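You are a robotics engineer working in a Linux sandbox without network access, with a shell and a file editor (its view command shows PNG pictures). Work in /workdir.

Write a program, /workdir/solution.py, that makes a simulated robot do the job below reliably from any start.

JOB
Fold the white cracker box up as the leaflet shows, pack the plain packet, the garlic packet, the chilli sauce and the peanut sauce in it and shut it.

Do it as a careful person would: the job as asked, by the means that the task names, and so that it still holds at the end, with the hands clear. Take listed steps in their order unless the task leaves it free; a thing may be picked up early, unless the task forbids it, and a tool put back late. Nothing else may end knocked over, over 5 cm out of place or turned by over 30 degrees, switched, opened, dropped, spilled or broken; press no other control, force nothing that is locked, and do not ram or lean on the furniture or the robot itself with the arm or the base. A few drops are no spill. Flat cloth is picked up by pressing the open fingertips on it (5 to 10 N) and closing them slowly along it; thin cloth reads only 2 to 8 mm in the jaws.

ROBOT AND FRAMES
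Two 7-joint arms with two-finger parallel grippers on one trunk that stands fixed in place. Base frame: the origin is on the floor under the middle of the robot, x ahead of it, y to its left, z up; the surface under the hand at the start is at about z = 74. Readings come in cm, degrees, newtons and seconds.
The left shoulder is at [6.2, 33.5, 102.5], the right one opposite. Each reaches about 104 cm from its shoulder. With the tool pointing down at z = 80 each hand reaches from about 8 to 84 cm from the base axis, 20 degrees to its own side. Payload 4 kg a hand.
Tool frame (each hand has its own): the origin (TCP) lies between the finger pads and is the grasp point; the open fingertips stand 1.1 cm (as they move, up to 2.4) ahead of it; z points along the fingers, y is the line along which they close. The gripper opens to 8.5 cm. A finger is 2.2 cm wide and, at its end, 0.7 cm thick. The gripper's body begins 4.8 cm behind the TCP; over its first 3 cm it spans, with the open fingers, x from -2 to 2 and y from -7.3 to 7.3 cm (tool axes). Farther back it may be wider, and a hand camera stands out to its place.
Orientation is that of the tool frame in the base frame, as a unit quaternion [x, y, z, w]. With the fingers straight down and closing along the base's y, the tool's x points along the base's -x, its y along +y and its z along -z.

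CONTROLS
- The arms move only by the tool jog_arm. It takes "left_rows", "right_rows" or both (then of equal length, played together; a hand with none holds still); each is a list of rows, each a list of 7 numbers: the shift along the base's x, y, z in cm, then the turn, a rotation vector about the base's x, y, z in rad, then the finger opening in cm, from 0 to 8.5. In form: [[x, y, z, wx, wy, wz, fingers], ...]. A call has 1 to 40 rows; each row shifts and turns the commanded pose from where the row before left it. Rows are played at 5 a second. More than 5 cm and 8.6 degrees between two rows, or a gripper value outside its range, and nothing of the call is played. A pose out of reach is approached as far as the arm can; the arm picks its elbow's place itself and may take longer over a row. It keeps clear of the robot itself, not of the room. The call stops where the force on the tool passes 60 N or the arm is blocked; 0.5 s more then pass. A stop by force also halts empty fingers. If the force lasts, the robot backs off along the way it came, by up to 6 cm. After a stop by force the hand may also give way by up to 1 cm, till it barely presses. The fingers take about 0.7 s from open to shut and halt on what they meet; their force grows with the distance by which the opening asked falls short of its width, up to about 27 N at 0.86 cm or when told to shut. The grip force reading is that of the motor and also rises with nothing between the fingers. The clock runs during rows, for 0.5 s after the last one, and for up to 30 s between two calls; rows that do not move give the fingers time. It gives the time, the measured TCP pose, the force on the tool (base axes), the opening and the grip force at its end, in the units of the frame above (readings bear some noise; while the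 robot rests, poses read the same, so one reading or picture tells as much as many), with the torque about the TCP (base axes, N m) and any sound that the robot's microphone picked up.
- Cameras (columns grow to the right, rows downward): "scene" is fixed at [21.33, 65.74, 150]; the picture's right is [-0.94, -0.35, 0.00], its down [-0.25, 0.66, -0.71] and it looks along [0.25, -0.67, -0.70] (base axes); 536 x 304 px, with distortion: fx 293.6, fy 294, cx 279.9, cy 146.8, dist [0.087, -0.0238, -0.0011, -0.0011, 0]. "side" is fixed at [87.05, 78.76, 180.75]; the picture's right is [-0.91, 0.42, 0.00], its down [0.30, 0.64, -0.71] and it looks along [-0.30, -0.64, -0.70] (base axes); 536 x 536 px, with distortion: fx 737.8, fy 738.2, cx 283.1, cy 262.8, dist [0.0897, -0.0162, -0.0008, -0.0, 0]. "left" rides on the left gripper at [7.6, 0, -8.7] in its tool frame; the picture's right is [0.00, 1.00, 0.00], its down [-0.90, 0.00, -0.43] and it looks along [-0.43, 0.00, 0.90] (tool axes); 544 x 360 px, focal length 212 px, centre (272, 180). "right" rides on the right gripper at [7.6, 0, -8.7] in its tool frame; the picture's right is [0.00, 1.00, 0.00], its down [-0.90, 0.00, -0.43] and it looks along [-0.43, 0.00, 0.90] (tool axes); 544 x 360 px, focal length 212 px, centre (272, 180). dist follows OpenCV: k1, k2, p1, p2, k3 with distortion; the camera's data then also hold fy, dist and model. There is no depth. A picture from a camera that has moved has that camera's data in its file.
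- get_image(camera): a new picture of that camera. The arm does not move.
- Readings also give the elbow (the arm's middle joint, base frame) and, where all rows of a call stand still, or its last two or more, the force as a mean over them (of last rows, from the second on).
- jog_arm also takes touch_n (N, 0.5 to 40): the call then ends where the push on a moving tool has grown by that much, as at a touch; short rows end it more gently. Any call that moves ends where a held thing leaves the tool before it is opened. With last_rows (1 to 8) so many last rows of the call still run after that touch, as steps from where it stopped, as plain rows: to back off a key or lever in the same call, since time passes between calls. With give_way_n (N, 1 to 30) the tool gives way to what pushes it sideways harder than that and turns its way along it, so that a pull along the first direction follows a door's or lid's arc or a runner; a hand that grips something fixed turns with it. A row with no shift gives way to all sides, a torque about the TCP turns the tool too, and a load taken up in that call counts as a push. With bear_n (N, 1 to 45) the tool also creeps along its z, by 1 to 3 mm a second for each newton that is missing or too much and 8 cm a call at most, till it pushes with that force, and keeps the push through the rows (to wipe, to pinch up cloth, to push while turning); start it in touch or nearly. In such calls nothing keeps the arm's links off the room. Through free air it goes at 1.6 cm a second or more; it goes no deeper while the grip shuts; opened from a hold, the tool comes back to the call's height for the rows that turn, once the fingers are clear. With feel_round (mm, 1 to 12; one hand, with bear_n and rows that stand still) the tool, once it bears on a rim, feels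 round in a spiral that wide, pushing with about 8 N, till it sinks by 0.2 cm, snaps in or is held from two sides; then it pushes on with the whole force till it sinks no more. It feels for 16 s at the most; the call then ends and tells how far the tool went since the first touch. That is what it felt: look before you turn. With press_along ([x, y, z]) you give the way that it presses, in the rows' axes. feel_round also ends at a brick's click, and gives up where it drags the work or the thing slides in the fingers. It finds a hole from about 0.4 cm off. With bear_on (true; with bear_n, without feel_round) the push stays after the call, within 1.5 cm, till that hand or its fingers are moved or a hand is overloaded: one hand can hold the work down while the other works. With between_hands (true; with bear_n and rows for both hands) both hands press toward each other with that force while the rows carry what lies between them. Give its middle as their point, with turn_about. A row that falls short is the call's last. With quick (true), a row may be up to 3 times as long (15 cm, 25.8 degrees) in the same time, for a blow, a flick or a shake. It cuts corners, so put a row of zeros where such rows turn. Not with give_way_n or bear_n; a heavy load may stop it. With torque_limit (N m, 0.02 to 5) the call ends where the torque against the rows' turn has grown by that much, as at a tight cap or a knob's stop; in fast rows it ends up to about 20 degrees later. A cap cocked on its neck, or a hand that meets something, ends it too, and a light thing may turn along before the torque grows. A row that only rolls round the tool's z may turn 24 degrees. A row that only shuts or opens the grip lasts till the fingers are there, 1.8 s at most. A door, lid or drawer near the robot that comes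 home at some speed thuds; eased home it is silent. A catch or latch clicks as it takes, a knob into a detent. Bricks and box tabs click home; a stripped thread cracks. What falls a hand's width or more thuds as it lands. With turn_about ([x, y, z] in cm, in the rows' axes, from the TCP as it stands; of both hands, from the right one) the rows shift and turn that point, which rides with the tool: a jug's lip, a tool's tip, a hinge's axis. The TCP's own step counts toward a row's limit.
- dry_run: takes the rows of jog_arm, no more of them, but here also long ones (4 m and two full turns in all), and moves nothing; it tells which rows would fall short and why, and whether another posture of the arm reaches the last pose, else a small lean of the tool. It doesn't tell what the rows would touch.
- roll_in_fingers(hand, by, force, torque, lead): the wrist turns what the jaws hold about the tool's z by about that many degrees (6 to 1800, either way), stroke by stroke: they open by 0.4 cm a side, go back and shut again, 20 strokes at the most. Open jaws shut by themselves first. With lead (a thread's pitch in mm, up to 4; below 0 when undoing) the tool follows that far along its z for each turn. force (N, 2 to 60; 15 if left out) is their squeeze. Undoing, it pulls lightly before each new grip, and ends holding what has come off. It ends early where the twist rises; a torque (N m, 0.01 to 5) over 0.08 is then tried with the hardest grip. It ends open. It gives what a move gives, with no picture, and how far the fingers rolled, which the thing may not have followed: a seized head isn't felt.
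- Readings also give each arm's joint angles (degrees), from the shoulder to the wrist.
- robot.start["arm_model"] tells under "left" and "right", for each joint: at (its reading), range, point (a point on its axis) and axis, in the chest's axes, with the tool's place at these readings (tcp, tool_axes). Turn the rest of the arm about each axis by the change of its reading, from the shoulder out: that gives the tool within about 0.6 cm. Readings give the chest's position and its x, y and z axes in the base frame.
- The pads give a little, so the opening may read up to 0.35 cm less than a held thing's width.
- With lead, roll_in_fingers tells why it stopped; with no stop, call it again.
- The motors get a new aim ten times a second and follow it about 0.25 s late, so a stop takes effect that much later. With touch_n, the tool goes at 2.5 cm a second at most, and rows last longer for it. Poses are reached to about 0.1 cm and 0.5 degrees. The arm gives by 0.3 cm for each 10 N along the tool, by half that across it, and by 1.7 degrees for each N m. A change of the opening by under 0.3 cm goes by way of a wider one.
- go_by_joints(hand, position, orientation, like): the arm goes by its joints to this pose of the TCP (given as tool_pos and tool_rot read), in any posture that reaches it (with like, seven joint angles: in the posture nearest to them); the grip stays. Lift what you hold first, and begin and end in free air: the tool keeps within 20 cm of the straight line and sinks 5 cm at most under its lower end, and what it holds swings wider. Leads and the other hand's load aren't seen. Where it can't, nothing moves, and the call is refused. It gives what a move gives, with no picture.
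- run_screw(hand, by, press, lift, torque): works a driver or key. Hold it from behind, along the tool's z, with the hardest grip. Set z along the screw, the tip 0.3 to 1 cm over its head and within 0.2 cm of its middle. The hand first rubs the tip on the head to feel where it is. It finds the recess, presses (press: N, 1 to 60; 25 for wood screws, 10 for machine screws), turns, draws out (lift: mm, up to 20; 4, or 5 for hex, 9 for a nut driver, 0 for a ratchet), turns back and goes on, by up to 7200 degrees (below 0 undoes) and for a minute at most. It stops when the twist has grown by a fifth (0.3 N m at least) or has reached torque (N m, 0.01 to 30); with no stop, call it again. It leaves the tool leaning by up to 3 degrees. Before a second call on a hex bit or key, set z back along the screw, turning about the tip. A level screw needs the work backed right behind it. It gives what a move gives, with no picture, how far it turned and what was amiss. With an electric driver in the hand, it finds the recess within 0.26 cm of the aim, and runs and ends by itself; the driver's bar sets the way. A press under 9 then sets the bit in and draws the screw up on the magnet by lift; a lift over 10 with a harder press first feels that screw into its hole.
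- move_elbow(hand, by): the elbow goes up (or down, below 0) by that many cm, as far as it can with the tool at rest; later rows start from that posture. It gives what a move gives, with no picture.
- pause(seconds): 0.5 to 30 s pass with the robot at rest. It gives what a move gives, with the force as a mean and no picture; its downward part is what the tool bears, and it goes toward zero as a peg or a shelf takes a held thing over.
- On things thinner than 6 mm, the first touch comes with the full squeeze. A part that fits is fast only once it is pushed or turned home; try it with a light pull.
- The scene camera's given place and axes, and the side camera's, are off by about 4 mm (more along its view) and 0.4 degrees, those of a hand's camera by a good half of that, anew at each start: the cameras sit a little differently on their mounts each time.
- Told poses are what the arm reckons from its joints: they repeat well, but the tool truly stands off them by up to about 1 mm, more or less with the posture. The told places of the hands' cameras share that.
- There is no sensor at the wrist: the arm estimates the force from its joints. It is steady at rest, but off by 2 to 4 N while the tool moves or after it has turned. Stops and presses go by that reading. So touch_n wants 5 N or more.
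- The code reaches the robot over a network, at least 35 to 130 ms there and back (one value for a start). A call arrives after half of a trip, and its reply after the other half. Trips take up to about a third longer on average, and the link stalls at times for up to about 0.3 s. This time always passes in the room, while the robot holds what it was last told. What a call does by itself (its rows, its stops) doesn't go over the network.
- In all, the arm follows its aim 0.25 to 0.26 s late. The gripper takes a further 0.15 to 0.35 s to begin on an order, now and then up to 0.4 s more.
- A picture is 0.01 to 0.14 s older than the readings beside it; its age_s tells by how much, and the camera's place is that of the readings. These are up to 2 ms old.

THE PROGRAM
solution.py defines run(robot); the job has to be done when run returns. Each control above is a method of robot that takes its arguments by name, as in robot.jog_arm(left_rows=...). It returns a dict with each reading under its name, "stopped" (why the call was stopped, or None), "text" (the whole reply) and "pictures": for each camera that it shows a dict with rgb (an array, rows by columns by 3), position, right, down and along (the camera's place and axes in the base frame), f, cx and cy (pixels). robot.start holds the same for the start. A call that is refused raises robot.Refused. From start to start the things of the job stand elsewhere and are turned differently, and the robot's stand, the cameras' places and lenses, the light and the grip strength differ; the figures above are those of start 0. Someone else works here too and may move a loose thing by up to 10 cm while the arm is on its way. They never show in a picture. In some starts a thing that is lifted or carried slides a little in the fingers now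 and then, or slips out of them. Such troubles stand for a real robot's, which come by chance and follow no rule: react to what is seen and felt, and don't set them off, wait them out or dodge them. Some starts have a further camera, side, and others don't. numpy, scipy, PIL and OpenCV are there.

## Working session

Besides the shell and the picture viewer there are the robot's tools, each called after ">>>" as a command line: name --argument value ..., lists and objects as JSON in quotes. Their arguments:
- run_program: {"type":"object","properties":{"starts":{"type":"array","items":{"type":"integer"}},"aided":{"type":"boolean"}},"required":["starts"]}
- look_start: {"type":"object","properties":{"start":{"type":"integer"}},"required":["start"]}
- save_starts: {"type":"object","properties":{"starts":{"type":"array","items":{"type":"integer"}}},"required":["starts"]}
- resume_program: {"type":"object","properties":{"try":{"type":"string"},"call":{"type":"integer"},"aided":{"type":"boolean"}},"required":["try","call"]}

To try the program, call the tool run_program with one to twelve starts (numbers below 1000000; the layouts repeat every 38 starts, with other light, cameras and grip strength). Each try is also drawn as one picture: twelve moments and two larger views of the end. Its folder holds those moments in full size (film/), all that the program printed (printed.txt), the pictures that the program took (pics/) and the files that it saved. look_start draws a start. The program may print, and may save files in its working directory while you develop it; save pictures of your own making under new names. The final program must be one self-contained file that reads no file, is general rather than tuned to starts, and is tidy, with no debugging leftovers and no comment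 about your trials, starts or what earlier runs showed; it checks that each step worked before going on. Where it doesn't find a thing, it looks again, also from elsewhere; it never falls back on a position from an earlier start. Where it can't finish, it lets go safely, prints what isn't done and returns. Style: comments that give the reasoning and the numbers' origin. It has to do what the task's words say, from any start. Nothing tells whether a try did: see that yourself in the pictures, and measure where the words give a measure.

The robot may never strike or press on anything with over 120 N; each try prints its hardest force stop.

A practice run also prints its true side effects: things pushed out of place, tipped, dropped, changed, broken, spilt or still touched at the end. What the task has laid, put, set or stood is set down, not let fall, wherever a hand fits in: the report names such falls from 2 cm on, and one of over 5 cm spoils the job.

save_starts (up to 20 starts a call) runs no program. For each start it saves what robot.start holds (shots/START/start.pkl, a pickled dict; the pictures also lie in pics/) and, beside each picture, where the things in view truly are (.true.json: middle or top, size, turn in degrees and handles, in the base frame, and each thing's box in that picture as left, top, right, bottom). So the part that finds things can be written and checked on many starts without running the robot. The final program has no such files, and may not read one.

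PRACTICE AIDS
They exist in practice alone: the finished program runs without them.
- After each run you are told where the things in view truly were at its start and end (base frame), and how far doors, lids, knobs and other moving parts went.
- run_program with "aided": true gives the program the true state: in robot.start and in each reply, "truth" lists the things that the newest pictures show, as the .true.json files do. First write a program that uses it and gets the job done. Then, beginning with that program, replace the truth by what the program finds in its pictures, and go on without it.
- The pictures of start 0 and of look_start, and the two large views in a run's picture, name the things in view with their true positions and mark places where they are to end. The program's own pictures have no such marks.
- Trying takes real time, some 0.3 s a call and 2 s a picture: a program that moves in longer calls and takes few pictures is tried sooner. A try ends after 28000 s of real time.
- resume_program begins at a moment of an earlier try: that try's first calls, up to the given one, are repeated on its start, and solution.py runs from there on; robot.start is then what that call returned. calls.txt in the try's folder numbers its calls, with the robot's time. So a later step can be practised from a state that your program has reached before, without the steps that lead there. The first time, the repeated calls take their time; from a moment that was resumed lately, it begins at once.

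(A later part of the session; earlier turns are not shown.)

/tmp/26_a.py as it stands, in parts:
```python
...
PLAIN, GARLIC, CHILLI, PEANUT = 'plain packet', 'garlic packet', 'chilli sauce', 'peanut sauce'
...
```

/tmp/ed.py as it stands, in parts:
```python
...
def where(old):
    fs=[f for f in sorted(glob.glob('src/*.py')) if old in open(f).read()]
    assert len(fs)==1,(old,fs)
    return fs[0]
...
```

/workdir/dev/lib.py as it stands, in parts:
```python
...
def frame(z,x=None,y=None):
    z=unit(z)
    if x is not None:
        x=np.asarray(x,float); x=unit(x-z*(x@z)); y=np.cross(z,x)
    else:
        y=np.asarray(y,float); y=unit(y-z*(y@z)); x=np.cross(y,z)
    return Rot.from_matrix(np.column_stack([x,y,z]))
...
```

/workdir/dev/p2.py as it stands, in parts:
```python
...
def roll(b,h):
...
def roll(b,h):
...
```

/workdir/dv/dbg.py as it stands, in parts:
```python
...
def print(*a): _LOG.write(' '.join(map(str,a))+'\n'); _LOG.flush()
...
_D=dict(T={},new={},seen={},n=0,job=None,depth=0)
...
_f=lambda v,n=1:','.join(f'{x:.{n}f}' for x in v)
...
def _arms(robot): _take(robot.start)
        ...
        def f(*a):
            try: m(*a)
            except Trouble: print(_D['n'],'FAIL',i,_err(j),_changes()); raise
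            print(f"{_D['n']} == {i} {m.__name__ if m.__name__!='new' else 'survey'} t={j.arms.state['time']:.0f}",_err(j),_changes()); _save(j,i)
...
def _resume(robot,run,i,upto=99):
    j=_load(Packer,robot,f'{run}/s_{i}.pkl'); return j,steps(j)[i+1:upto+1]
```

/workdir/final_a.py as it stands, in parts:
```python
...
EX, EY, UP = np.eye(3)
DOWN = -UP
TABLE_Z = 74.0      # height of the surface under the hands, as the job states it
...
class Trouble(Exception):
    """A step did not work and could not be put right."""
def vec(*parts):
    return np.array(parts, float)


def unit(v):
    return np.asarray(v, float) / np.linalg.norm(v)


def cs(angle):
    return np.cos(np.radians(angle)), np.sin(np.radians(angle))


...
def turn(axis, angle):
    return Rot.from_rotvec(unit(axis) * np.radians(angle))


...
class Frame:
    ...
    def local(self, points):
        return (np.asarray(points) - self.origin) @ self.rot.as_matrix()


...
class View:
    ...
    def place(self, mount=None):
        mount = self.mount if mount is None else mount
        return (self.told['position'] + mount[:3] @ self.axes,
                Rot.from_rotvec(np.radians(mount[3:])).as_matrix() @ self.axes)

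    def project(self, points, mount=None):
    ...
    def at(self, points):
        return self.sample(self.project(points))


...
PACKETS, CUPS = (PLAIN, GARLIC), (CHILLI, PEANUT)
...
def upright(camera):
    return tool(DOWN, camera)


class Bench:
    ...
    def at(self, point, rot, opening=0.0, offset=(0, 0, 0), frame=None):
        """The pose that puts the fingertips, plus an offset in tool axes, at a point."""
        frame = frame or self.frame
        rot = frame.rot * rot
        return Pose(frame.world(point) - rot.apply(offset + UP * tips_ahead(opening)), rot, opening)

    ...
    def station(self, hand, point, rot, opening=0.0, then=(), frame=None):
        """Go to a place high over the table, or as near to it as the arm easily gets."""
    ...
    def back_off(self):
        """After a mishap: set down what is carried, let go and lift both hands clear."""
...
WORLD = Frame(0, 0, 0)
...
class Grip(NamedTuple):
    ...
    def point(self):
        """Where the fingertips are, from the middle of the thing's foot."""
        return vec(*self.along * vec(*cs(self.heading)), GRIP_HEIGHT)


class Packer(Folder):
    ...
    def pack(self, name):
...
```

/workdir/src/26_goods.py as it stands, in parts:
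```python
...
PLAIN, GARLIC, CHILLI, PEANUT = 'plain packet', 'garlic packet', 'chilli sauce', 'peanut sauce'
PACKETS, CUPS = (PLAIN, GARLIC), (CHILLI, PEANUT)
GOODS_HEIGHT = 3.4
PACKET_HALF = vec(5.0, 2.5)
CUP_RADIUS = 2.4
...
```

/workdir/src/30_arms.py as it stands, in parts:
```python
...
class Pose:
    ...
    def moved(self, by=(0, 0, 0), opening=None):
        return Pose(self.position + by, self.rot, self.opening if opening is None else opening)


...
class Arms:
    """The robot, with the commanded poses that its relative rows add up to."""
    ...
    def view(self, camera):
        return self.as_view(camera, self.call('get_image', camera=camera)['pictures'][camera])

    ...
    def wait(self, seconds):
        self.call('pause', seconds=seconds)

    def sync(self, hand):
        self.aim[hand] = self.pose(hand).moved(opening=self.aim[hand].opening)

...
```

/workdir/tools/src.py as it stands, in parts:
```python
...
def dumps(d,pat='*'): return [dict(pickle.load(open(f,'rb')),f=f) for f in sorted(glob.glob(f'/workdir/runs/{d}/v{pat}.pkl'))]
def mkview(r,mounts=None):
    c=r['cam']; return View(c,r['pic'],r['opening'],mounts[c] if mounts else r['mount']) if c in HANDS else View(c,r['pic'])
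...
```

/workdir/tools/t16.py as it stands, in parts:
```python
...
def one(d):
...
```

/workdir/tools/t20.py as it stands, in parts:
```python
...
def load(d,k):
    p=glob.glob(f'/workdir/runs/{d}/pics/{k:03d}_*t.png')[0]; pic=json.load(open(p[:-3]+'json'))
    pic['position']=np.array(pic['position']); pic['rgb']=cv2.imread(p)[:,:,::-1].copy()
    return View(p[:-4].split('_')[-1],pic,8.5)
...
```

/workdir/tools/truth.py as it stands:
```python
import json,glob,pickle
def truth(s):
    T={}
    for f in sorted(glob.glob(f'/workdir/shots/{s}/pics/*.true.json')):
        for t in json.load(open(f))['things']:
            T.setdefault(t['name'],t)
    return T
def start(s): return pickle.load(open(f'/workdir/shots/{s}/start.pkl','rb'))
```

>>> resume_program --try "093_start1391" --call 273 --aided true

```text
start 1391: the program ran to its end; ended at 747 s after 116 calls; force stops 0; side effects: plain packet was let fall 4 cm into its place; picture: runs/095_start1391/film.png
truly, at the start (base frame, cm): white cracker box middle [43.7, 5.4, 74.1], turned -5.0 degrees; plain packet middle [28.8, -19.1, 75.7], turned 5.0 degrees; white cracker box inside top [43.7, 5.6, 74.3], turned -5.0 degrees; garlic packet middle [41.4, -31.0, 75.7], turned 9.0 degrees; chilli sauce middle [50.0, -20.5, 75.7], turned 101.0 degrees; peanut sauce middle [56.9, -33.3, 75.7], turned -54.0 degrees; white cracker box right side middle [55.7, 4.4, 74.1], turned to 0.0 degrees (shut 90.0, open 0.0); white cracker box front wall middle [42.8, -5.1, 74.1], turned to -0.0 degrees (shut 90.0, open 0.0); white cracker box back wall middle [44.5, 16.0, 74.1], turned to -0.0 degrees (shut 90.0, open 0.0); white cracker box wall top middle [42.6, -7.8, 74.1], turned to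 -0.0 degrees (shut 90.0, open 0.0); white cracker box left side middle [31.6, 6.4, 74.1], turned to 0.0 degrees (shut 90.0, open 0.0); white cracker box right front ear middle [54.8, -6.3, 74.1], turned to -0.0 degrees (shut 90.0, open 0.0); white cracker box right back ear middle [56.5, 14.9, 74.1], turned to 0.0 degrees (shut 90.0, open 0.0); white cracker box inner wall middle [42.4, -10.5, 74.1], turned to 0.0 degrees (shut 90.0, open 0.0); white cracker box left front ear middle [30.8, -4.3, 74.1], turned to -0.0 degrees (shut 90.0, open 0.0); white cracker box left back ear middle [32.5, 16.9, 74.1], turned to 0.0 degrees (shut 90.0, open 0.0)
truly, at the end (base frame, cm): white cracker box middle [47.9, -5.5, 74.1], turned -1.0 degrees; plain packet middle [32.8, -13.6, 77.9], turned -2.0 degrees; white cracker box inside top [47.9, -5.4, 74.3], turned -1.0 degrees; garlic packet middle [41.4, -31.0, 75.7], turned 9.0 degrees; chilli sauce middle [50.0, -20.5, 75.7], turned 101.0 degrees; peanut sauce middle [56.9, -33.3, 75.7], turned -54.0 degrees; white cracker box lid flap middle [48.2, 20.1, 84.7], turned to 83.8 degrees (shut 90.0, open 0.0); white cracker box left front ear middle [41.1, -13.3, 76.6], turned to 89.6 degrees (shut 90.0, open 0.0); white cracker box left side middle [38.2, -5.4, 76.6], turned to 90.0 degrees (shut 90.0, open 0.0); white cracker box wall top middle [47.8, -13.4, 78.9], turned to 92.6 degrees (shut 90.0, open 0.0); white cracker box left lid wing middle [39.2, 13.4, 81.4], turned to 99.8 degrees (shut 90.0, open 0.0); white cracker box front wall middle [47.8, -13.7, 76.6], turned to 89.4 degrees (shut 90.0, open 0.0); white cracker box inner wall middle [47.8, -13.0, 76.6], turned to 86.6 degrees (shut 90.0, open 0.0);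 white cracker box lid middle [48.1, 13.8, 79.6], turned to -1.4 degrees (shut 90.0, open 0.0); white cracker box right lid wing middle [57.0, 13.2, 81.4], turned to 100.8 degrees (shut 90.0, open 0.0); white cracker box left back ear middle [41.0, 2.5, 76.5], turned to 87.9 degrees (shut 90.0, open 0.0)
truly, parts that move: white cracker box right side turns from 90 (shut) to 0 (open) degrees: 0 at the start, 0 to 161.3 on the way, 90 at the end; white cracker box front wall turns from 90 (shut) to 0 (open) degrees: -0 at the start, -0 to 90.7 on the way, 89.4 at the end; white cracker box back wall turns from 90 (shut) to 0 (open) degrees: -0 at the start, -0.2 to 26.7 on the way, 26.7 at the end; white cracker box wall top turns from 90 (shut) to 0 (open) degrees: -0 at the start, -0 to 98.3 on the way, 92.6 at the end; white cracker box left side turns from 90 (shut) to 0 (open) degrees: 0 at the start, 0 to 161.2 on the way, 90 at the end; white cracker box right front ear turns from 90 (shut) to 0 (open) degrees: -0 at the start, -78.9 to 146.9 on the way, 89.6 at the end; white cracker box right back ear turns from 90 (shut) to 0 (open) degrees: 0 at the start, -78.9 to 152.6 on the way, 88.3 at the end; white cracker box inner wall turns from 90 (shut) to 0 (open) degrees: 0 at the start, 0 to 108.3 on the way, 86.6 at the end
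```

```bash
cd /workdir && cp final_a.py /tmp/ && grep -v "changed by as much" runs/095_start1391/log.txt | cut -c1-190 | grep -v " look " | head -50; python3 - <<'EOF'
import glob,cv2,numpy as np
ps=sorted(glob.glob('runs/095_start1391/pics/*_right.png'),key=lambda p:int(p.split('/')[-1].split('_')[0]))
ps=ps[3:11]
t=[cv2.resize(cv2.imread(p),(340,225),interpolation=cv2.INTER_AREA) for p in ps]
cv2.imwrite('view/a.png',np.vstack([np.hstack(t[i:i+4]) for i in (0,4)]))
EOF
```

```text
278 plan_grip plain packet 4.8,10.0,0.0,0.0,7.0 way 0 
281 notice pl err(0.3,0.1,-0) true in box(-18.9,-13.9,1.7,6) RW=101
283 notice pl err(0.2,0.1,-0) true in box(-18.9,-13.9,1.7,6) LBE=88
286 pick g=4.87 34N 
  STATE plain packet {'centre': [32.8, -13.6, 77.9], 'size': [10.0, 5.0, 3.4], 'yaw': -2.0, 'tilt': 30} local -15.2,-8.1,3.9
289 FAIL 17 e(0.1,-0.1,0.7) 
Could not pack the plain packet: dropped for practice.
303 plan_grip plain packet 191.6,0.0,0.0,0.0,7.0 way 180 
306 notice pl err(0.5,-0.1,-1) true in box(-15.0,-8.3,3.9,-1) 
306 plan_grip plain packet 177.1,0.0,0.0,0.0,7.0 way 180 
308 notice pl err(0.4,-0.2,-2) true in box(-15.0,-8.3,3.9,-1) 
313 FAIL 17 e(0.2,-0.1,0.8) 
Could not pack the plain packet: the plain packet is not where it was.
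328 plan_grip plain packet 191.2,0.0,0.0,0.0,7.0 way 180 
331 notice pl err(0.5,-0.1,-1) true in box(-15.0,-8.3,3.9,-1) 
331 plan_grip plain packet 177.4,0.0,0.0,0.0,7.0 way 180 
333 notice pl err(0.3,-0.2,-2) true in box(-15.0,-8.3,3.9,-1) 
338 FAIL 17 e(0.0,-0.1,0.6) 
Could not pack the plain packet: the plain packet is not where it was.
353 plan_grip plain packet 191.0,0.0,0.0,0.0,7.0 way 180 
356 notice pl err(0.5,-0.0,1) true in box(-15.0,-8.3,3.9,-1) 
356 plan_grip plain packet 178.6,0.0,0.0,0.0,7.0 way 180 
358 notice pl err(0.4,-0.1,1) true in box(-15.0,-8.3,3.9,-1) 
363 FAIL 17 e(0.1,-0.1,0.7) 
Could not pack the plain packet: the plain packet is not where it was.
378 plan_grip plain packet 191.1,0.0,0.0,0.0,7.0 way 180 
381 notice pl err(0.5,-0.2,-1) true in box(-15.0,-8.3,3.9,-1) 
381 plan_grip plain packet 176.7,0.0,0.0,0.0,7.0 way 180 
383 notice pl err(0.4,-0.1,-2) true in box(-15.0,-8.3,3.9,-1) 
388 FAIL 17 e(0.1,-0.1,0.7) 
Could not pack the plain packet: the plain packet is not where it was.
Not done: pack the plain packet; pack the garlic packet; pack the chilli sauce; pack the peanut sauce; check the goods; shut the lid.
```

View /workdir/view/a.png

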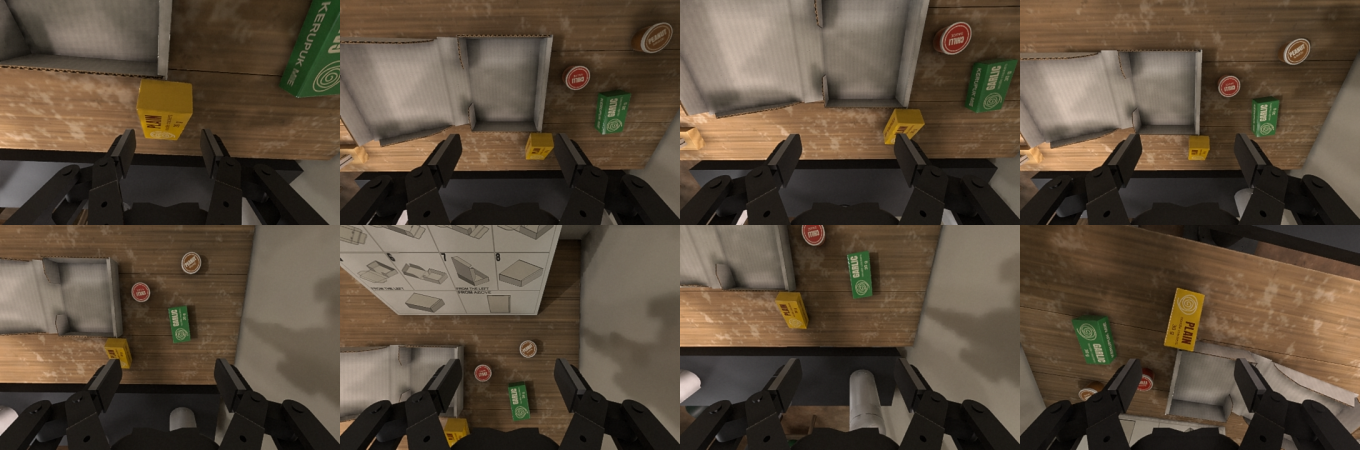

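```bash
cd /workdir && grep -l "Could not pack.*\(left the tool\|slipped\)" runs/*/log.txt | while read f; do echo $f; grep "Could not pack.*\(left the tool\|slipped\)" $f | cut -c1-120; done; grep -l "== 20 pack" runs/0[6-9]*/log.txt | wc -l
cat > dv/e3.py <<'EOF'
def _show(j,n):
    t=_D['T'].get(n); print('  STATE',n,'tilt',t.get('tilt',0),'yaw',t['yaw'],'local',_f(j.frame.local(np.array(t['centre']))))
def _drops(j,todo):
    """todo: name -> y in the box's frame at which the fingers open"""
    old=Arms.jog; cur=[None]; oc=Packer.carry
    def carry(self,n,d): cur[0]=n; return oc(self,n,d)
    Packer.carry=carry
    def jog(self,hand,*p,**k):
        if k.get('swing')!=6 or cur[0] not in todo: return old(self,hand,*p,**k)
        y=todo.pop(cur[0]); ys=[j.frame.local(q.position)[1] for q in p]; i=min(int(np.searchsorted(ys,y)),len(p)-1); t=(y-ys[i-1])/(ys[i]-ys[i-1])
        q=Pose(p[i-1].position*(1-t)+p[i].position*t,p[i].rot,p[i].opening)
        old(self,hand,*p[:i],q,**k); self.carrying=False; old(self,hand,q.moved(opening=6.6),still=4); self.sync(hand)
        old(self,hand,self.aim[hand].moved(UP*10)); self.wait(2); self.view(hand); _show(j,cur[0]); raise Trouble('dropped for practice')
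    Arms.jog=jog
def _views(j,n):
    c=np.array(_D['T'][n]['centre'])*(1,1,0)
    for d,cam in (((-2,-4),EX),((-2,5),EX),((0,0),-EY)):
        j.station('right',c+vec(*d,18),upright(cam),8.5,frame=WORLD); j.arms.view('right')
EOF
cat > dv/e4.py <<'EOF'
def run(robot):
    _arms(robot); j,st=_resume(robot,'093_start1391',16,22)
    _drops(j,{CHILLI:-8.6,PEANUT:-6.9,GARLIC:-9.2})
    for n in (CHILLI,PEANUT,GARLIC):
        try: j.pack(n)
        except Trouble as e: print(e); j.back_off(); _views(j,n)
    for n in (CHILLI,PEANUT,GARLIC): _show(j,n)
EOF
./build e3.py e4.py
```

```text
runs/054_start11/log.txt
Could not pack the garlic packet: a move of the right hand ended early: stopped in row 27 (right hand): the held thing l
runs/058_start10/log.txt
Could not pack the garlic packet: a move of the right hand ended early: stopped in row 9 (right hand): the held thing le
runs/065_start10/log.txt
Could not pack the plain packet: a move of the right hand ended early: stopped in row 7 (right hand): the held thing lef
Could not pack the garlic packet: a move of the right hand ended early: stopped in row 10 (right hand): the held thing l
Could not pack the chilli sauce: a move of the right hand ended early: stopped in row 9 (right hand): the held thing lef
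runs/065_start17/log.txt
Could not pack the plain packet: a move of the right hand ended early: stopped in row 15 (right hand): the held thing le
Could not pack the peanut sauce: a move of the right hand ended early: stopped in row 9 (right hand): the held thing lef
runs/088_start842/log.txt
Could not pack the chilli sauce: a move of the right hand ended early: stopped in row 9 (right hand): the held thing lef
runs/093_start1627/log.txt
Could not pack the garlic packet: a move of the right hand ended early: stopped in row 13 (right hand): the held thing l
25
```

>>> resume_program --try "093_start1391" --call 273 --aided true

```text
start 1391: the program ran to its end; ended at 676 s after 66 calls; force stops 0; side effects: pack garlic was dropped, not set down; pot chilli was dropped, not set down; garlic packet was let fall 5 cm into its place; chilli sauce was let fall 6 cm into its place; picture: runs/096_start1391/film.png
truly, at the start (base frame, cm): white cracker box middle [43.7, 5.4, 74.1], turned -5.0 degrees; plain packet middle [28.8, -19.1, 75.7], turned 5.0 degrees; white cracker box inside top [43.7, 5.6, 74.3], turned -5.0 degrees; garlic packet middle [41.4, -31.0, 75.7], turned 9.0 degrees; chilli sauce middle [50.0, -20.5, 75.7], turned 101.0 degrees; peanut sauce middle [56.9, -33.3, 75.7], turned -54.0 degrees; white cracker box right side middle [55.7, 4.4, 74.1], turned to 0.0 degrees (shut 90.0, open 0.0); white cracker box front wall middle [42.8, -5.1, 74.1], turned to -0.0 degrees (shut 90.0, open 0.0); white cracker box back wall middle [44.5, 16.0, 74.1], turned to -0.0 degrees (shut 90.0, open 0.0); white cracker box wall top middle [42.6, -7.8, 74.1], turned to -0.0 degrees (shut 90.0, open 0.0); white cracker box left side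 middle [31.6, 6.4, 74.1], turned to 0.0 degrees (shut 90.0, open 0.0); white cracker box right front ear middle [54.8, -6.3, 74.1], turned to -0.0 degrees (shut 90.0, open 0.0); white cracker box right back ear middle [56.5, 14.9, 74.1], turned to 0.0 degrees (shut 90.0, open 0.0); white cracker box inner wall middle [42.4, -10.5, 74.1], turned to 0.0 degrees (shut 90.0, open 0.0); white cracker box left front ear middle [30.8, -4.3, 74.1], turned to -0.0 degrees (shut 90.0, open 0.0); white cracker box left back ear middle [32.5, 16.9, 74.1], turned to 0.0 degrees (shut 90.0, open 0.0)
truly, at the end (base frame, cm): white cracker box middle [47.9, -5.4, 74.1], turned 0.0 degrees; plain packet middle [28.8, -19.1, 75.7], turned 5.0 degrees; white cracker box inside top [47.9, -5.2, 74.3], turned 0.0 degrees; garlic packet middle [42.6, -19.1, 76.5], turned -12.0 degrees; chilli sauce middle [51.0, -15.7, 76.2], turned 145.0 degrees; peanut sauce middle [56.9, -33.8, 75.7], turned -45.0 degrees; white cracker box lid flap middle [48.1, 20.2, 84.7], turned to 83.8 degrees (shut 90.0, open 0.0); white cracker box wall top middle [47.8, -13.2, 78.9], turned to 92.6 degrees (shut 90.0, open 0.0); white cracker box front wall middle [47.8, -13.6, 76.6], turned to 89.4 degrees (shut 90.0, open 0.0); white cracker box inner wall middle [47.8, -12.9, 76.6], turned to 86.6 degrees (shut 90.0, open 0.0); white cracker box left lid wing middle [39.2, 13.6, 81.4], turned to 99.8 degrees (shut 90.0, open 0.0); white cracker box lid middle [48.1, 14.0, 79.6], turned to -1.4 degrees (shut 90.0, open 0.0); white cracker box left side middle [38.3, -5.3, 76.6], turned to 90.0 degrees (shut 90.0, open 0.0); white cracker box right lid wing middle [56.9, 13.4, 81.4], turned to 100.8 degrees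 (shut 90.0, open 0.0); white cracker box right side middle [57.5, -5.5, 76.6], turned to 90.0 degrees (shut 90.0, open 0.0); white cracker box left back ear middle [41.0, 2.6, 76.5], turned to 87.8 degrees (shut 90.0, open 0.0)
truly, parts that move: white cracker box right side turns from 90 (shut) to 0 (open) degrees: 0 at the start, 0 to 90 on the way, 90 at the end; white cracker box front wall turns from 90 (shut) to 0 (open) degrees: -0 at the start, -0 to 89.4 on the way, 89.4 at the end; white cracker box back wall turns from 90 (shut) to 0 (open) degrees: -0 at the start, -0 to 26.8 on the way, 26.8 at the end; white cracker box wall top turns from 90 (shut) to 0 (open) degrees: -0 at the start, -0 to 92.6 on the way, 92.6 at the end; white cracker box left side turns from 90 (shut) to 0 (open) degrees: 0 at the start, 0 to 90 on the way, 90 at the end; white cracker box right front ear turns from 90 (shut) to 0 (open) degrees: -0 at the start, -0 to -0 on the way, -0 at the end; white cracker box right back ear turns from 90 (shut) to 0 (open) degrees: 0 at the start, 0 to 88.3 on the way, 88.2 at the end; white cracker box inner wall turns from 90 (shut) to 0 (open) degrees: 0 at the start, 0 to 86.6 on the way, 86.6 at the end
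```

```bash
cd /workdir && grep "STATE\|CRASH\|GAVE" runs/096_start1391/log.txt; python3 - <<'EOF'
import glob,cv2,numpy as np
ps=sorted(glob.glob('runs/096_start1391/pics/*_right.png'),key=lambda p:int(p.split('/')[-1].split('_')[0]))
t=[cv2.imread(p)[:260,60:484] for p in ps[-3:]]
cv2.imwrite('view/a.png',np.hstack(t))
EOF
```

```text
  STATE chilli sauce tilt 83 yaw 143.0 local 3.0,-10.1,2.2
  STATE garlic packet tilt 90 yaw -12.0 local -5.5,-13.7,2.5
  STATE chilli sauce tilt 83 yaw 145.0 local 2.9,-10.3,2.2
  STATE peanut sauce tilt 0 yaw -45.0 local 8.8,-28.4,1.7
  STATE garlic packet tilt 90 yaw -12.0 local -5.5,-13.7,2.5
```

View /workdir/view/a.png

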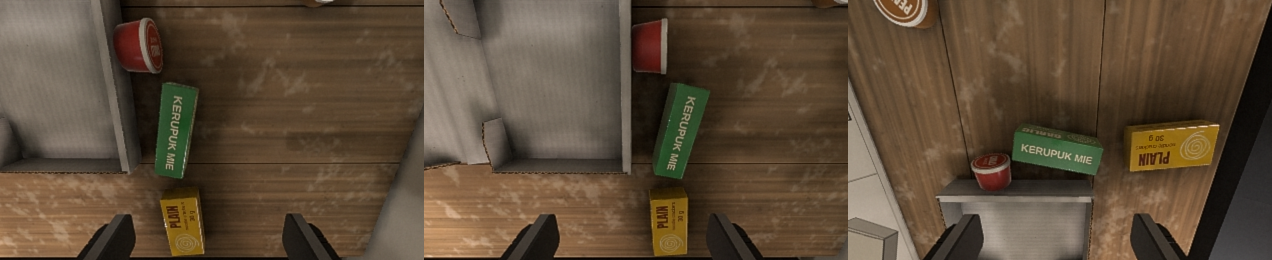

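```bash
cd /workdir && grep -v "changed by as much" runs/096_start1391/log.txt | cut -c1-160 | grep -v " look " | sed -n 6,16p; cat > dv/e4.py <<'EOF'
def run(robot):
    _arms(robot); j,st=_resume(robot,'093_start1391',16,22)
    _drops(j,{CHILLI:-6.9,PEANUT:-8.9,GARLIC:-6.2})
    for n in (GARLIC,CHILLI,PEANUT):
        try: j.pack(n)
        except Trouble as e: print(e); j.back_off(); _views(j,n)
    for n in (CHILLI,PEANUT,GARLIC): _show(j,n)
EOF
./build e3.py e4.py
```

```text
dropped for practice
301 plan_grip peanut sauce 0.0,0.0,0.0,0.0,7.0 way 0 
303 notice pe err(0.3,0.1) true in box(9.2,-27.8,1.7) BW=27
305 notice pe err(0.3,0.1) true in box(9.2,-27.8,1.7) 
308 pick g=4.73 34N 
  TEXT 309 stopped in row 7 (right hand): the held thing left the tool; the commanded pose is now the measured one 1,3,-1 -1,3,-1
a move of the right hand ended early: stopped in row 7 (right hand): the held thing left the tool; the commanded pose is now the measured one
320 plan_grip garlic packet 10.0,0.0,0.0,0.0,7.0 way 0 
322 notice ga err(0.1,0.2,0) true in box(-6.3,-25.7,1.7,10) 
324 notice ga err(0.1,0.2,0) true in box(-6.3,-25.7,1.7,10) 
327 pick g=4.87 33N 
```

>>> resume_program --try "093_start1391" --call 273 --aided true

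```text
start 1391: the program ran to its end; ended at 681 s after 69 calls; force stops 0; side effects: pot peanut was dropped, not set down; pack garlic was dropped, not set down; garlic packet was let fall 6 cm into its place; chilli sauce was let fall 4 cm into its place; peanut sauce was let fall 6 cm into its place; picture: runs/097_start1391/film.png
truly, at the start (base frame, cm): white cracker box middle [43.7, 5.4, 74.1], turned -5.0 degrees; plain packet middle [28.8, -19.1, 75.7], turned 5.0 degrees; white cracker box inside top [43.7, 5.6, 74.3], turned -5.0 degrees; garlic packet middle [41.4, -31.0, 75.7], turned 9.0 degrees; chilli sauce middle [50.0, -20.5, 75.7], turned 101.0 degrees; peanut sauce middle [56.9, -33.3, 75.7], turned -54.0 degrees; white cracker box right side middle [55.7, 4.4, 74.1], turned to 0.0 degrees (shut 90.0, open 0.0); white cracker box front wall middle [42.8, -5.1, 74.1], turned to -0.0 degrees (shut 90.0, open 0.0); white cracker box back wall middle [44.5, 16.0, 74.1], turned to -0.0 degrees (shut 90.0, open 0.0); white cracker box wall top middle [42.6, -7.8, 74.1], turned to -0.0 degrees (shut 90.0, open 0.0); white cracker box left side middle [31.6, 6.4, 74.1], turned to 0.0 degrees (shut 90.0, open 0.0); white cracker box right front ear middle [54.8, -6.3, 74.1], turned to -0.0 degrees (shut 90.0, open 0.0); white cracker box right back ear middle [56.5, 14.9, 74.1], turned to 0.0 degrees (shut 90.0, open 0.0); white cracker box inner wall middle [42.4, -10.5, 74.1], turned to 0.0 degrees (shut 90.0, open 0.0); white cracker box left front ear middle [30.8, -4.3, 74.1], turned to -0.0 degrees (shut 90.0, open 0.0); white cracker box left back ear middle [32.5, 16.9, 74.1], turned to 0.0 degrees (shut 90.0, open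 0.0)
truly, at the end (base frame, cm): white cracker box middle [47.9, -5.5, 74.1], turned -1.0 degrees; plain packet middle [28.8, -19.1, 75.7], turned 5.0 degrees; white cracker box inside top [47.9, -5.3, 74.3], turned -1.0 degrees; garlic packet middle [44.3, -5.0, 76.0], turned 2.0 degrees; chilli sauce middle [51.3, -11.0, 76.5], turned 142.0 degrees; peanut sauce middle [54.1, -15.9, 76.2], turned -11.0 degrees; white cracker box lid flap middle [48.2, 20.1, 84.7], turned to 83.7 degrees (shut 90.0, open 0.0); white cracker box wall top middle [47.8, -13.4, 78.9], turned to 92.6 degrees (shut 90.0, open 0.0); white cracker box front wall middle [47.8, -13.7, 76.6], turned to 89.4 degrees (shut 90.0, open 0.0); white cracker box inner wall middle [47.8, -13.0, 76.6], turned to 86.6 degrees (shut 90.0, open 0.0); white cracker box right side middle [57.5, -5.6, 76.6], turned to 90.0 degrees (shut 90.0, open 0.0); white cracker box left lid wing middle [39.2, 13.5, 81.4], turned to 99.8 degrees (shut 90.0, open 0.0); white cracker box lid middle [48.1, 13.9, 79.6], turned to -1.5 degrees (shut 90.0, open 0.0); white cracker box right lid wing middle [56.9, 13.3, 81.4], turned to 100.8 degrees (shut 90.0, open 0.0); leaflet middle [76.5, -15.1, 87.3], turned -90.0 degrees; white cracker box right back ear middle [54.9, 2.3, 76.5], turned to 88.3 degrees (shut 90.0, open 0.0)
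truly, parts that move: white cracker box right side turns from 90 (shut) to 0 (open) degrees: 0 at the start, 0 to 90 on the way, 90 at the end; white cracker box front wall turns from 90 (shut) to 0 (open) degrees: -0 at the start, -0 to 89.4 on the way, 89.4 at the end; white cracker box back wall turns from 90 (shut) to 0 (open) degrees: -0 at the start, -0 to 26.7 on the way, 26.7 at the end; white cracker box wall top turns from 90 (shut) to 0 (open) degrees: -0 at the start, -0 to 92.6 on the way, 92.6 at the end; white cracker box left side turns from 90 (shut) to 0 (open) degrees: 0 at the start, 0 to 90 on the way, 90 at the end; white cracker box right front ear turns from 90 (shut) to 0 (open) degrees: -0 at the start, -0 to -0 on the way, -0 at the end; white cracker box right back ear turns from 90 (shut) to 0 (open) degrees: 0 at the start, 0 to 88.3 on the way, 88.3 at the end; white cracker box inner wall turns from 90 (shut) to 0 (open) degrees: 0 at the start, 0 to 86.6 on the way, 86.6 at the end
```

```bash
cd /workdir && grep "STATE\|CRASH\|GAVE" runs/097_start1391/log.txt; python3 - <<'EOF'
import glob,cv2,numpy as np
ps=sorted(glob.glob('runs/097_start1391/pics/*_right.png'),key=lambda p:int(p.split('/')[-1].split('_')[0]))
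t=[cv2.imread(p)[:260,60:484] for p in ps[-3:]]
cv2.imwrite('view/a.png',np.hstack(t))
EOF
```

```text
  STATE garlic packet tilt 180 yaw 2.0 local -3.7,0.5,2.0
  STATE chilli sauce tilt 83 yaw 142.0 local 3.3,-5.5,2.5
  STATE peanut sauce tilt 83 yaw -11.0 local 6.1,-10.3,2.2
  STATE chilli sauce tilt 83 yaw 142.0 local 3.3,-5.5,2.5
  STATE peanut sauce tilt 83 yaw -11.0 local 6.1,-10.3,2.2
  STATE garlic packet tilt 180 yaw 2.0 local -3.8,0.5,2.0
```

View /workdir/view/a.png

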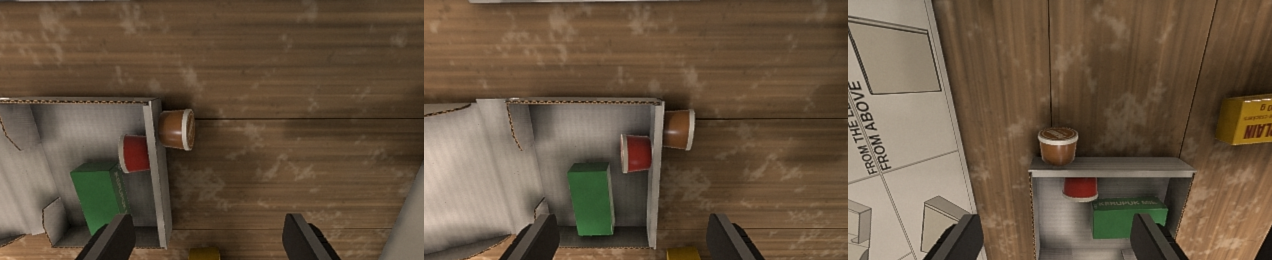

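```bash
cd /workdir && export OMP_NUM_THREADS=1 OPENBLAS_NUM_THREADS=1
cd tools && python3 - <<'EOF'
from src import *
import os
R={n:[] for n in CUPS+('wood','dark')}
for d in [os.path.basename(p) for q in ('077','088','093') for p in sorted(glob.glob(f'/workdir/runs/{q}*'))]:
    S=pickle.load(open(f'/workdir/runs/{d}/s_1.pkl','rb'))
    for r in dumps(d,'0[2]*')[:3]:
        if r['cam']!='right' or r['opening']<8: continue
        v=mkview(r); w=S['table']['colour']['right']; eye=v.place()[0]
        for n in CUPS:
            if n not in r['truth']: continue
            c=np.array(r['truth'][n]['centre']); u=(eye-c)*(1,1,0)
            if np.linalg.norm(u)<14: continue
            col=v.at((c+unit(u)*2.1+np.outer((-.8,-.3,.2),UP))[None])[0].mean(0)-w
            if np.isfinite(col).all(): R[n].append(col)
            col=v.at((c*(1,1,0)+UP*74+unit(u)*3.2)[None,None])[0,0]-w
            if np.isfinite(col).all(): R['wood'].append(col)
for n,x in R.items():
    if x: print(n,len(x),np.percentile(x,(5,50,95),axis=0).T.ravel())
S=pickle.load(open('/workdir/runs/093_start1391/s_16.pkl','rb')); w=S['table']['colour']['right']
for r in dumps('097_start1391')[-3:]:
    v=mkview(r)
    print([v.at((np.array(r['T'][n]['centre'])+UP*2.1)[None,None])[0,0]-w for n in CUPS], v.at(np.array([[[57.5,-16,74],[51,-16,74]]]))[0]-w)
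EOF
```

```text
chilli sauce 17 [-0.05  0.21  0.42  0.04  0.11  0.22 -0.73 -0.34  0.07]
peanut sauce 17 [-0.17  0.16  0.32 -0.05 -0.02  0.03 -0.97 -0.31  0.07]
wood 36 [-0.11 -0.    0.07 -0.02 -0.    0.02 -0.48 -0.2   0.04]
[array([ 0.74,  0.46, -0.66], dtype=float32), array([ 0.11,  0.05, -0.11], dtype=float32)] [[ 0.12 -0.04 -0.84]
 [ 0.34 -0.06 -1.17]]
[array([ 0.46,  0.4 , -0.39], dtype=float32), array([ 0.27,  0.01, -0.24], dtype=float32)] [[ 0.17 -0.05 -0.83]
 [ 0.15 -0.05 -0.98]]
[array([ 0.81,  0.46, -0.59], dtype=float32), array([0.08, 0.05, 0.06], dtype=float32)] [[ 0.12 -0.03 -0.76]
 [ 0.17 -0.04 -0.94]]
```

```bash
cd /workdir && export OMP_NUM_THREADS=1 OPENBLAS_NUM_THREADS=1 && cat >> src/26_goods.py <<'EOF'


# How a thing that has slipped may lie: its tilt about its own x, and the height of its middle.
# A tapered cup lies at 83. Higher up, a thing leans on a wall or rests on another one.
LIES = {PACKETS: ((0, 1.85), (90, 2.65), (0, 3.0), (0, 4.2), (0, 5.4)),
        CUPS: ((0, 1.85), (83, 2.35), (0, 5.4))}


def edge_pairs(name):
    """Pairs of points (on, beside) along a packet's edges or a cup's rim, from the thing's middle.

    Each comes with two normals. It shows a contrast where just one of them points to the eye.
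    """
    pairs, half = [], vec(*PACKET_HALF, GOODS_HEIGHT / 2)
    if name in PACKETS:
        for i, s, t, along in product(range(3), (-1, 1), (-1, 1), (-0.7, 0, 0.7)):
            third, first, second = np.roll(np.eye(3), i, 0) * ((along,), (s,), (t,))
            edge, out = (first + second + third) * half, 0.3 * (first + second)
            pairs += [(edge - out, edge + out, first, second), (edge - out, edge + out, second, first)]
    else:
        for out in (vec(*cs(angle), 0) for angle in range(0, 360, 20)):
            rim = out * (CUP_RADIUS - 0.1) + UP * (half[2] - 0.1)
            pairs += [(rim, rim - UP - 0.1 * out, out, -out), (rim, rim - 0.7 * out, UP, DOWN)]
    return np.array(pairs)


def find_fallen(views, wood, name, around):
    """(pose, tilt, height of the middle, contrast) of a thing that may lie anyhow near a point."""
    pairs, maps = edge_pairs(name), []
    for view in views:
        warmth, redness, light = np.moveaxis(np.nan_to_num(view.colour - wood), -1, 0)
        if name in PACKETS:
            hue = (warmth > 0.15 if name == PLAIN else warmth < -0.1) * np.clip(-redness, 0, 0.2)
            maps.append((hue * 5, hue * 5))
        else:
            # The rim is only 3 pixels wide. Beside it must lie this cup's sauce, red or brown.
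            white = np.clip(light - warmth, -1, 1)
            other = (warmth < -0.3) | (redness < -0.07) | ((redness > 0.1) != (name == CHILLI))
            maps.append((cv2.dilate(white, np.ones((3, 3))), np.where(other, 1, white)))

    def best_near(middle, tilt, heading, offsets):
        on, beside, first, second = np.moveaxis(pairs @ (turn(UP, heading) * turn(EX, tilt))
                                                .as_matrix().T, 1, 0)
        places, score = middle + [(x, y, 0) for x in offsets for y in offsets], 0
        for view, both in zip(views, maps):
            to_eye = unit(view.place()[0] - middle)
            shown = (first @ to_eye > (0.3 if name in CUPS else 0)) & (second @ to_eye < 0)
            values = [cv2.remap(values.astype(np.float32), np.nan_to_num(view.project(
                places[:, None] + points[shown]) - 0.25, nan=-9).astype(np.float32), None,
                cv2.INTER_LINEAR) for values, points in zip(both, (on, beside))]
            score += np.clip(values[0] - values[1], 0, 0.7).mean(1) / 0.7 / len(views)
        return score.max(), places[score.argmax()], heading

    finds = []
    for tilt, height in LIES[PACKETS if name in PACKETS else CUPS]:
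        middle, headings = vec(*around[:2], TABLE_Z + height), np.arange(0, 360, 15)
        headings = headings[:12 if name in PACKETS else 24 if tilt else 1]
        for offsets in (np.arange(-11, 11.1, 0.4), np.arange(-0.6, 0.61, 0.1)):
            score, middle, heading = max((best_near(middle, tilt, h, offsets) for h in headings),
                                         key=lambda found: found[0])
            headings = heading + np.arange(-12, 13, 3)
        finds.append((vec(*middle[:2], heading), tilt, height, score))
    _dbg.append(finds)
    return max(finds, key=lambda found: found[3])
EOF
cd tools && cat > t23.py <<'EOF'
from src import *
import src,time
src._dbg=_dbg=[]
def test(d,rs,names,w):
    vs=[mkview(r) for r in rs]; T=rs[-1]['T']
    for n in names:
        c=np.array(T[n]['centre']); t=time.time(); p,tilt,h,s=find_fallen(vs,w,n,c+(2.3,-3.1,0))
        print(d[:3],n[:6],'true tilt',T[n].get('tilt',0),'yaw',T[n]['yaw'],'z %.1f'%(c[2]-74),'| got',tilt,h,'err',p[:2]-c[:2],'head',p[2],' '.join('%.2f'%f[3] for f in _dbg[-1]),'%.0fs'%(time.time()-t))
if __name__=='__main__':
    w=pickle.load(open('/workdir/runs/093_start1391/s_16.pkl','rb'))['table']['colour']['right']
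    test('096',dumps('096_start1391')[-3:],(CHILLI,GARLIC,PLAIN),w)
    test('097',dumps('097_start1391')[-3:],(CHILLI,PEANUT,GARLIC),w)
    D=dumps('095_start1391'); test('095',[D[i] for i in (4,5,10,11)],(PLAIN,CHILLI,PEANUT,GARLIC),w)
EOF
python3 t23.py
```

```text
096 chilli true tilt 83 yaw 145.0 z 2.2 | got 83 2.35 err [0.3 0. ] head 3.0 0.59 0.84 0.34 0s
096 garlic true tilt 90 yaw -12.0 z 2.5 | got 90 2.65 err [0.4 0.3] head 168.0 0.48 0.92 0.54 0.54 0.39 1s
096 plain  true tilt 0 yaw 5.0 z 1.7 | got 0 1.85 err [ 0.2 -0.1] head 6.0 0.81 0.51 0.77 0.58 0.42 1s
097 chilli true tilt 83 yaw 142.0 z 2.5 | got 83 2.35 err [-0.1  0.1] head 168.0 0.70 1.00 0.45 0s
097 peanut true tilt 83 yaw -11.0 z 2.2 | got 83 2.35 err [0.5 0. ] head -3.0 0.64 0.91 0.47 0s
097 garlic true tilt 180 yaw 2.0 z 2.0 | got 0 1.85 err [-0.1  0.2] head 3.0 0.72 0.59 0.66 0.43 0.34 1s
095 plain  true tilt 30 yaw -2.0 z 3.9 | got 0 5.4 err [-0.4 -0.3] head -3.0 0.53 0.48 0.52 0.64 0.65 1s
095 chilli true tilt 0 yaw 101.0 z 1.7 | got 0 1.85 err [0.1 0.2] head -3.0 0.82 0.58 0.27 0s
095 peanut true tilt 0 yaw -54.0 z 1.7 | got 83 2.35 err [-9.1 -9.1] head 42.0 0.25 0.33 0.15 1s
095 garlic true tilt 0 yaw 9.0 z 1.7 | got 0 1.85 err [0.  0.2] head 12.0 0.87 0.67 0.62 0.39 0.34 1s
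```

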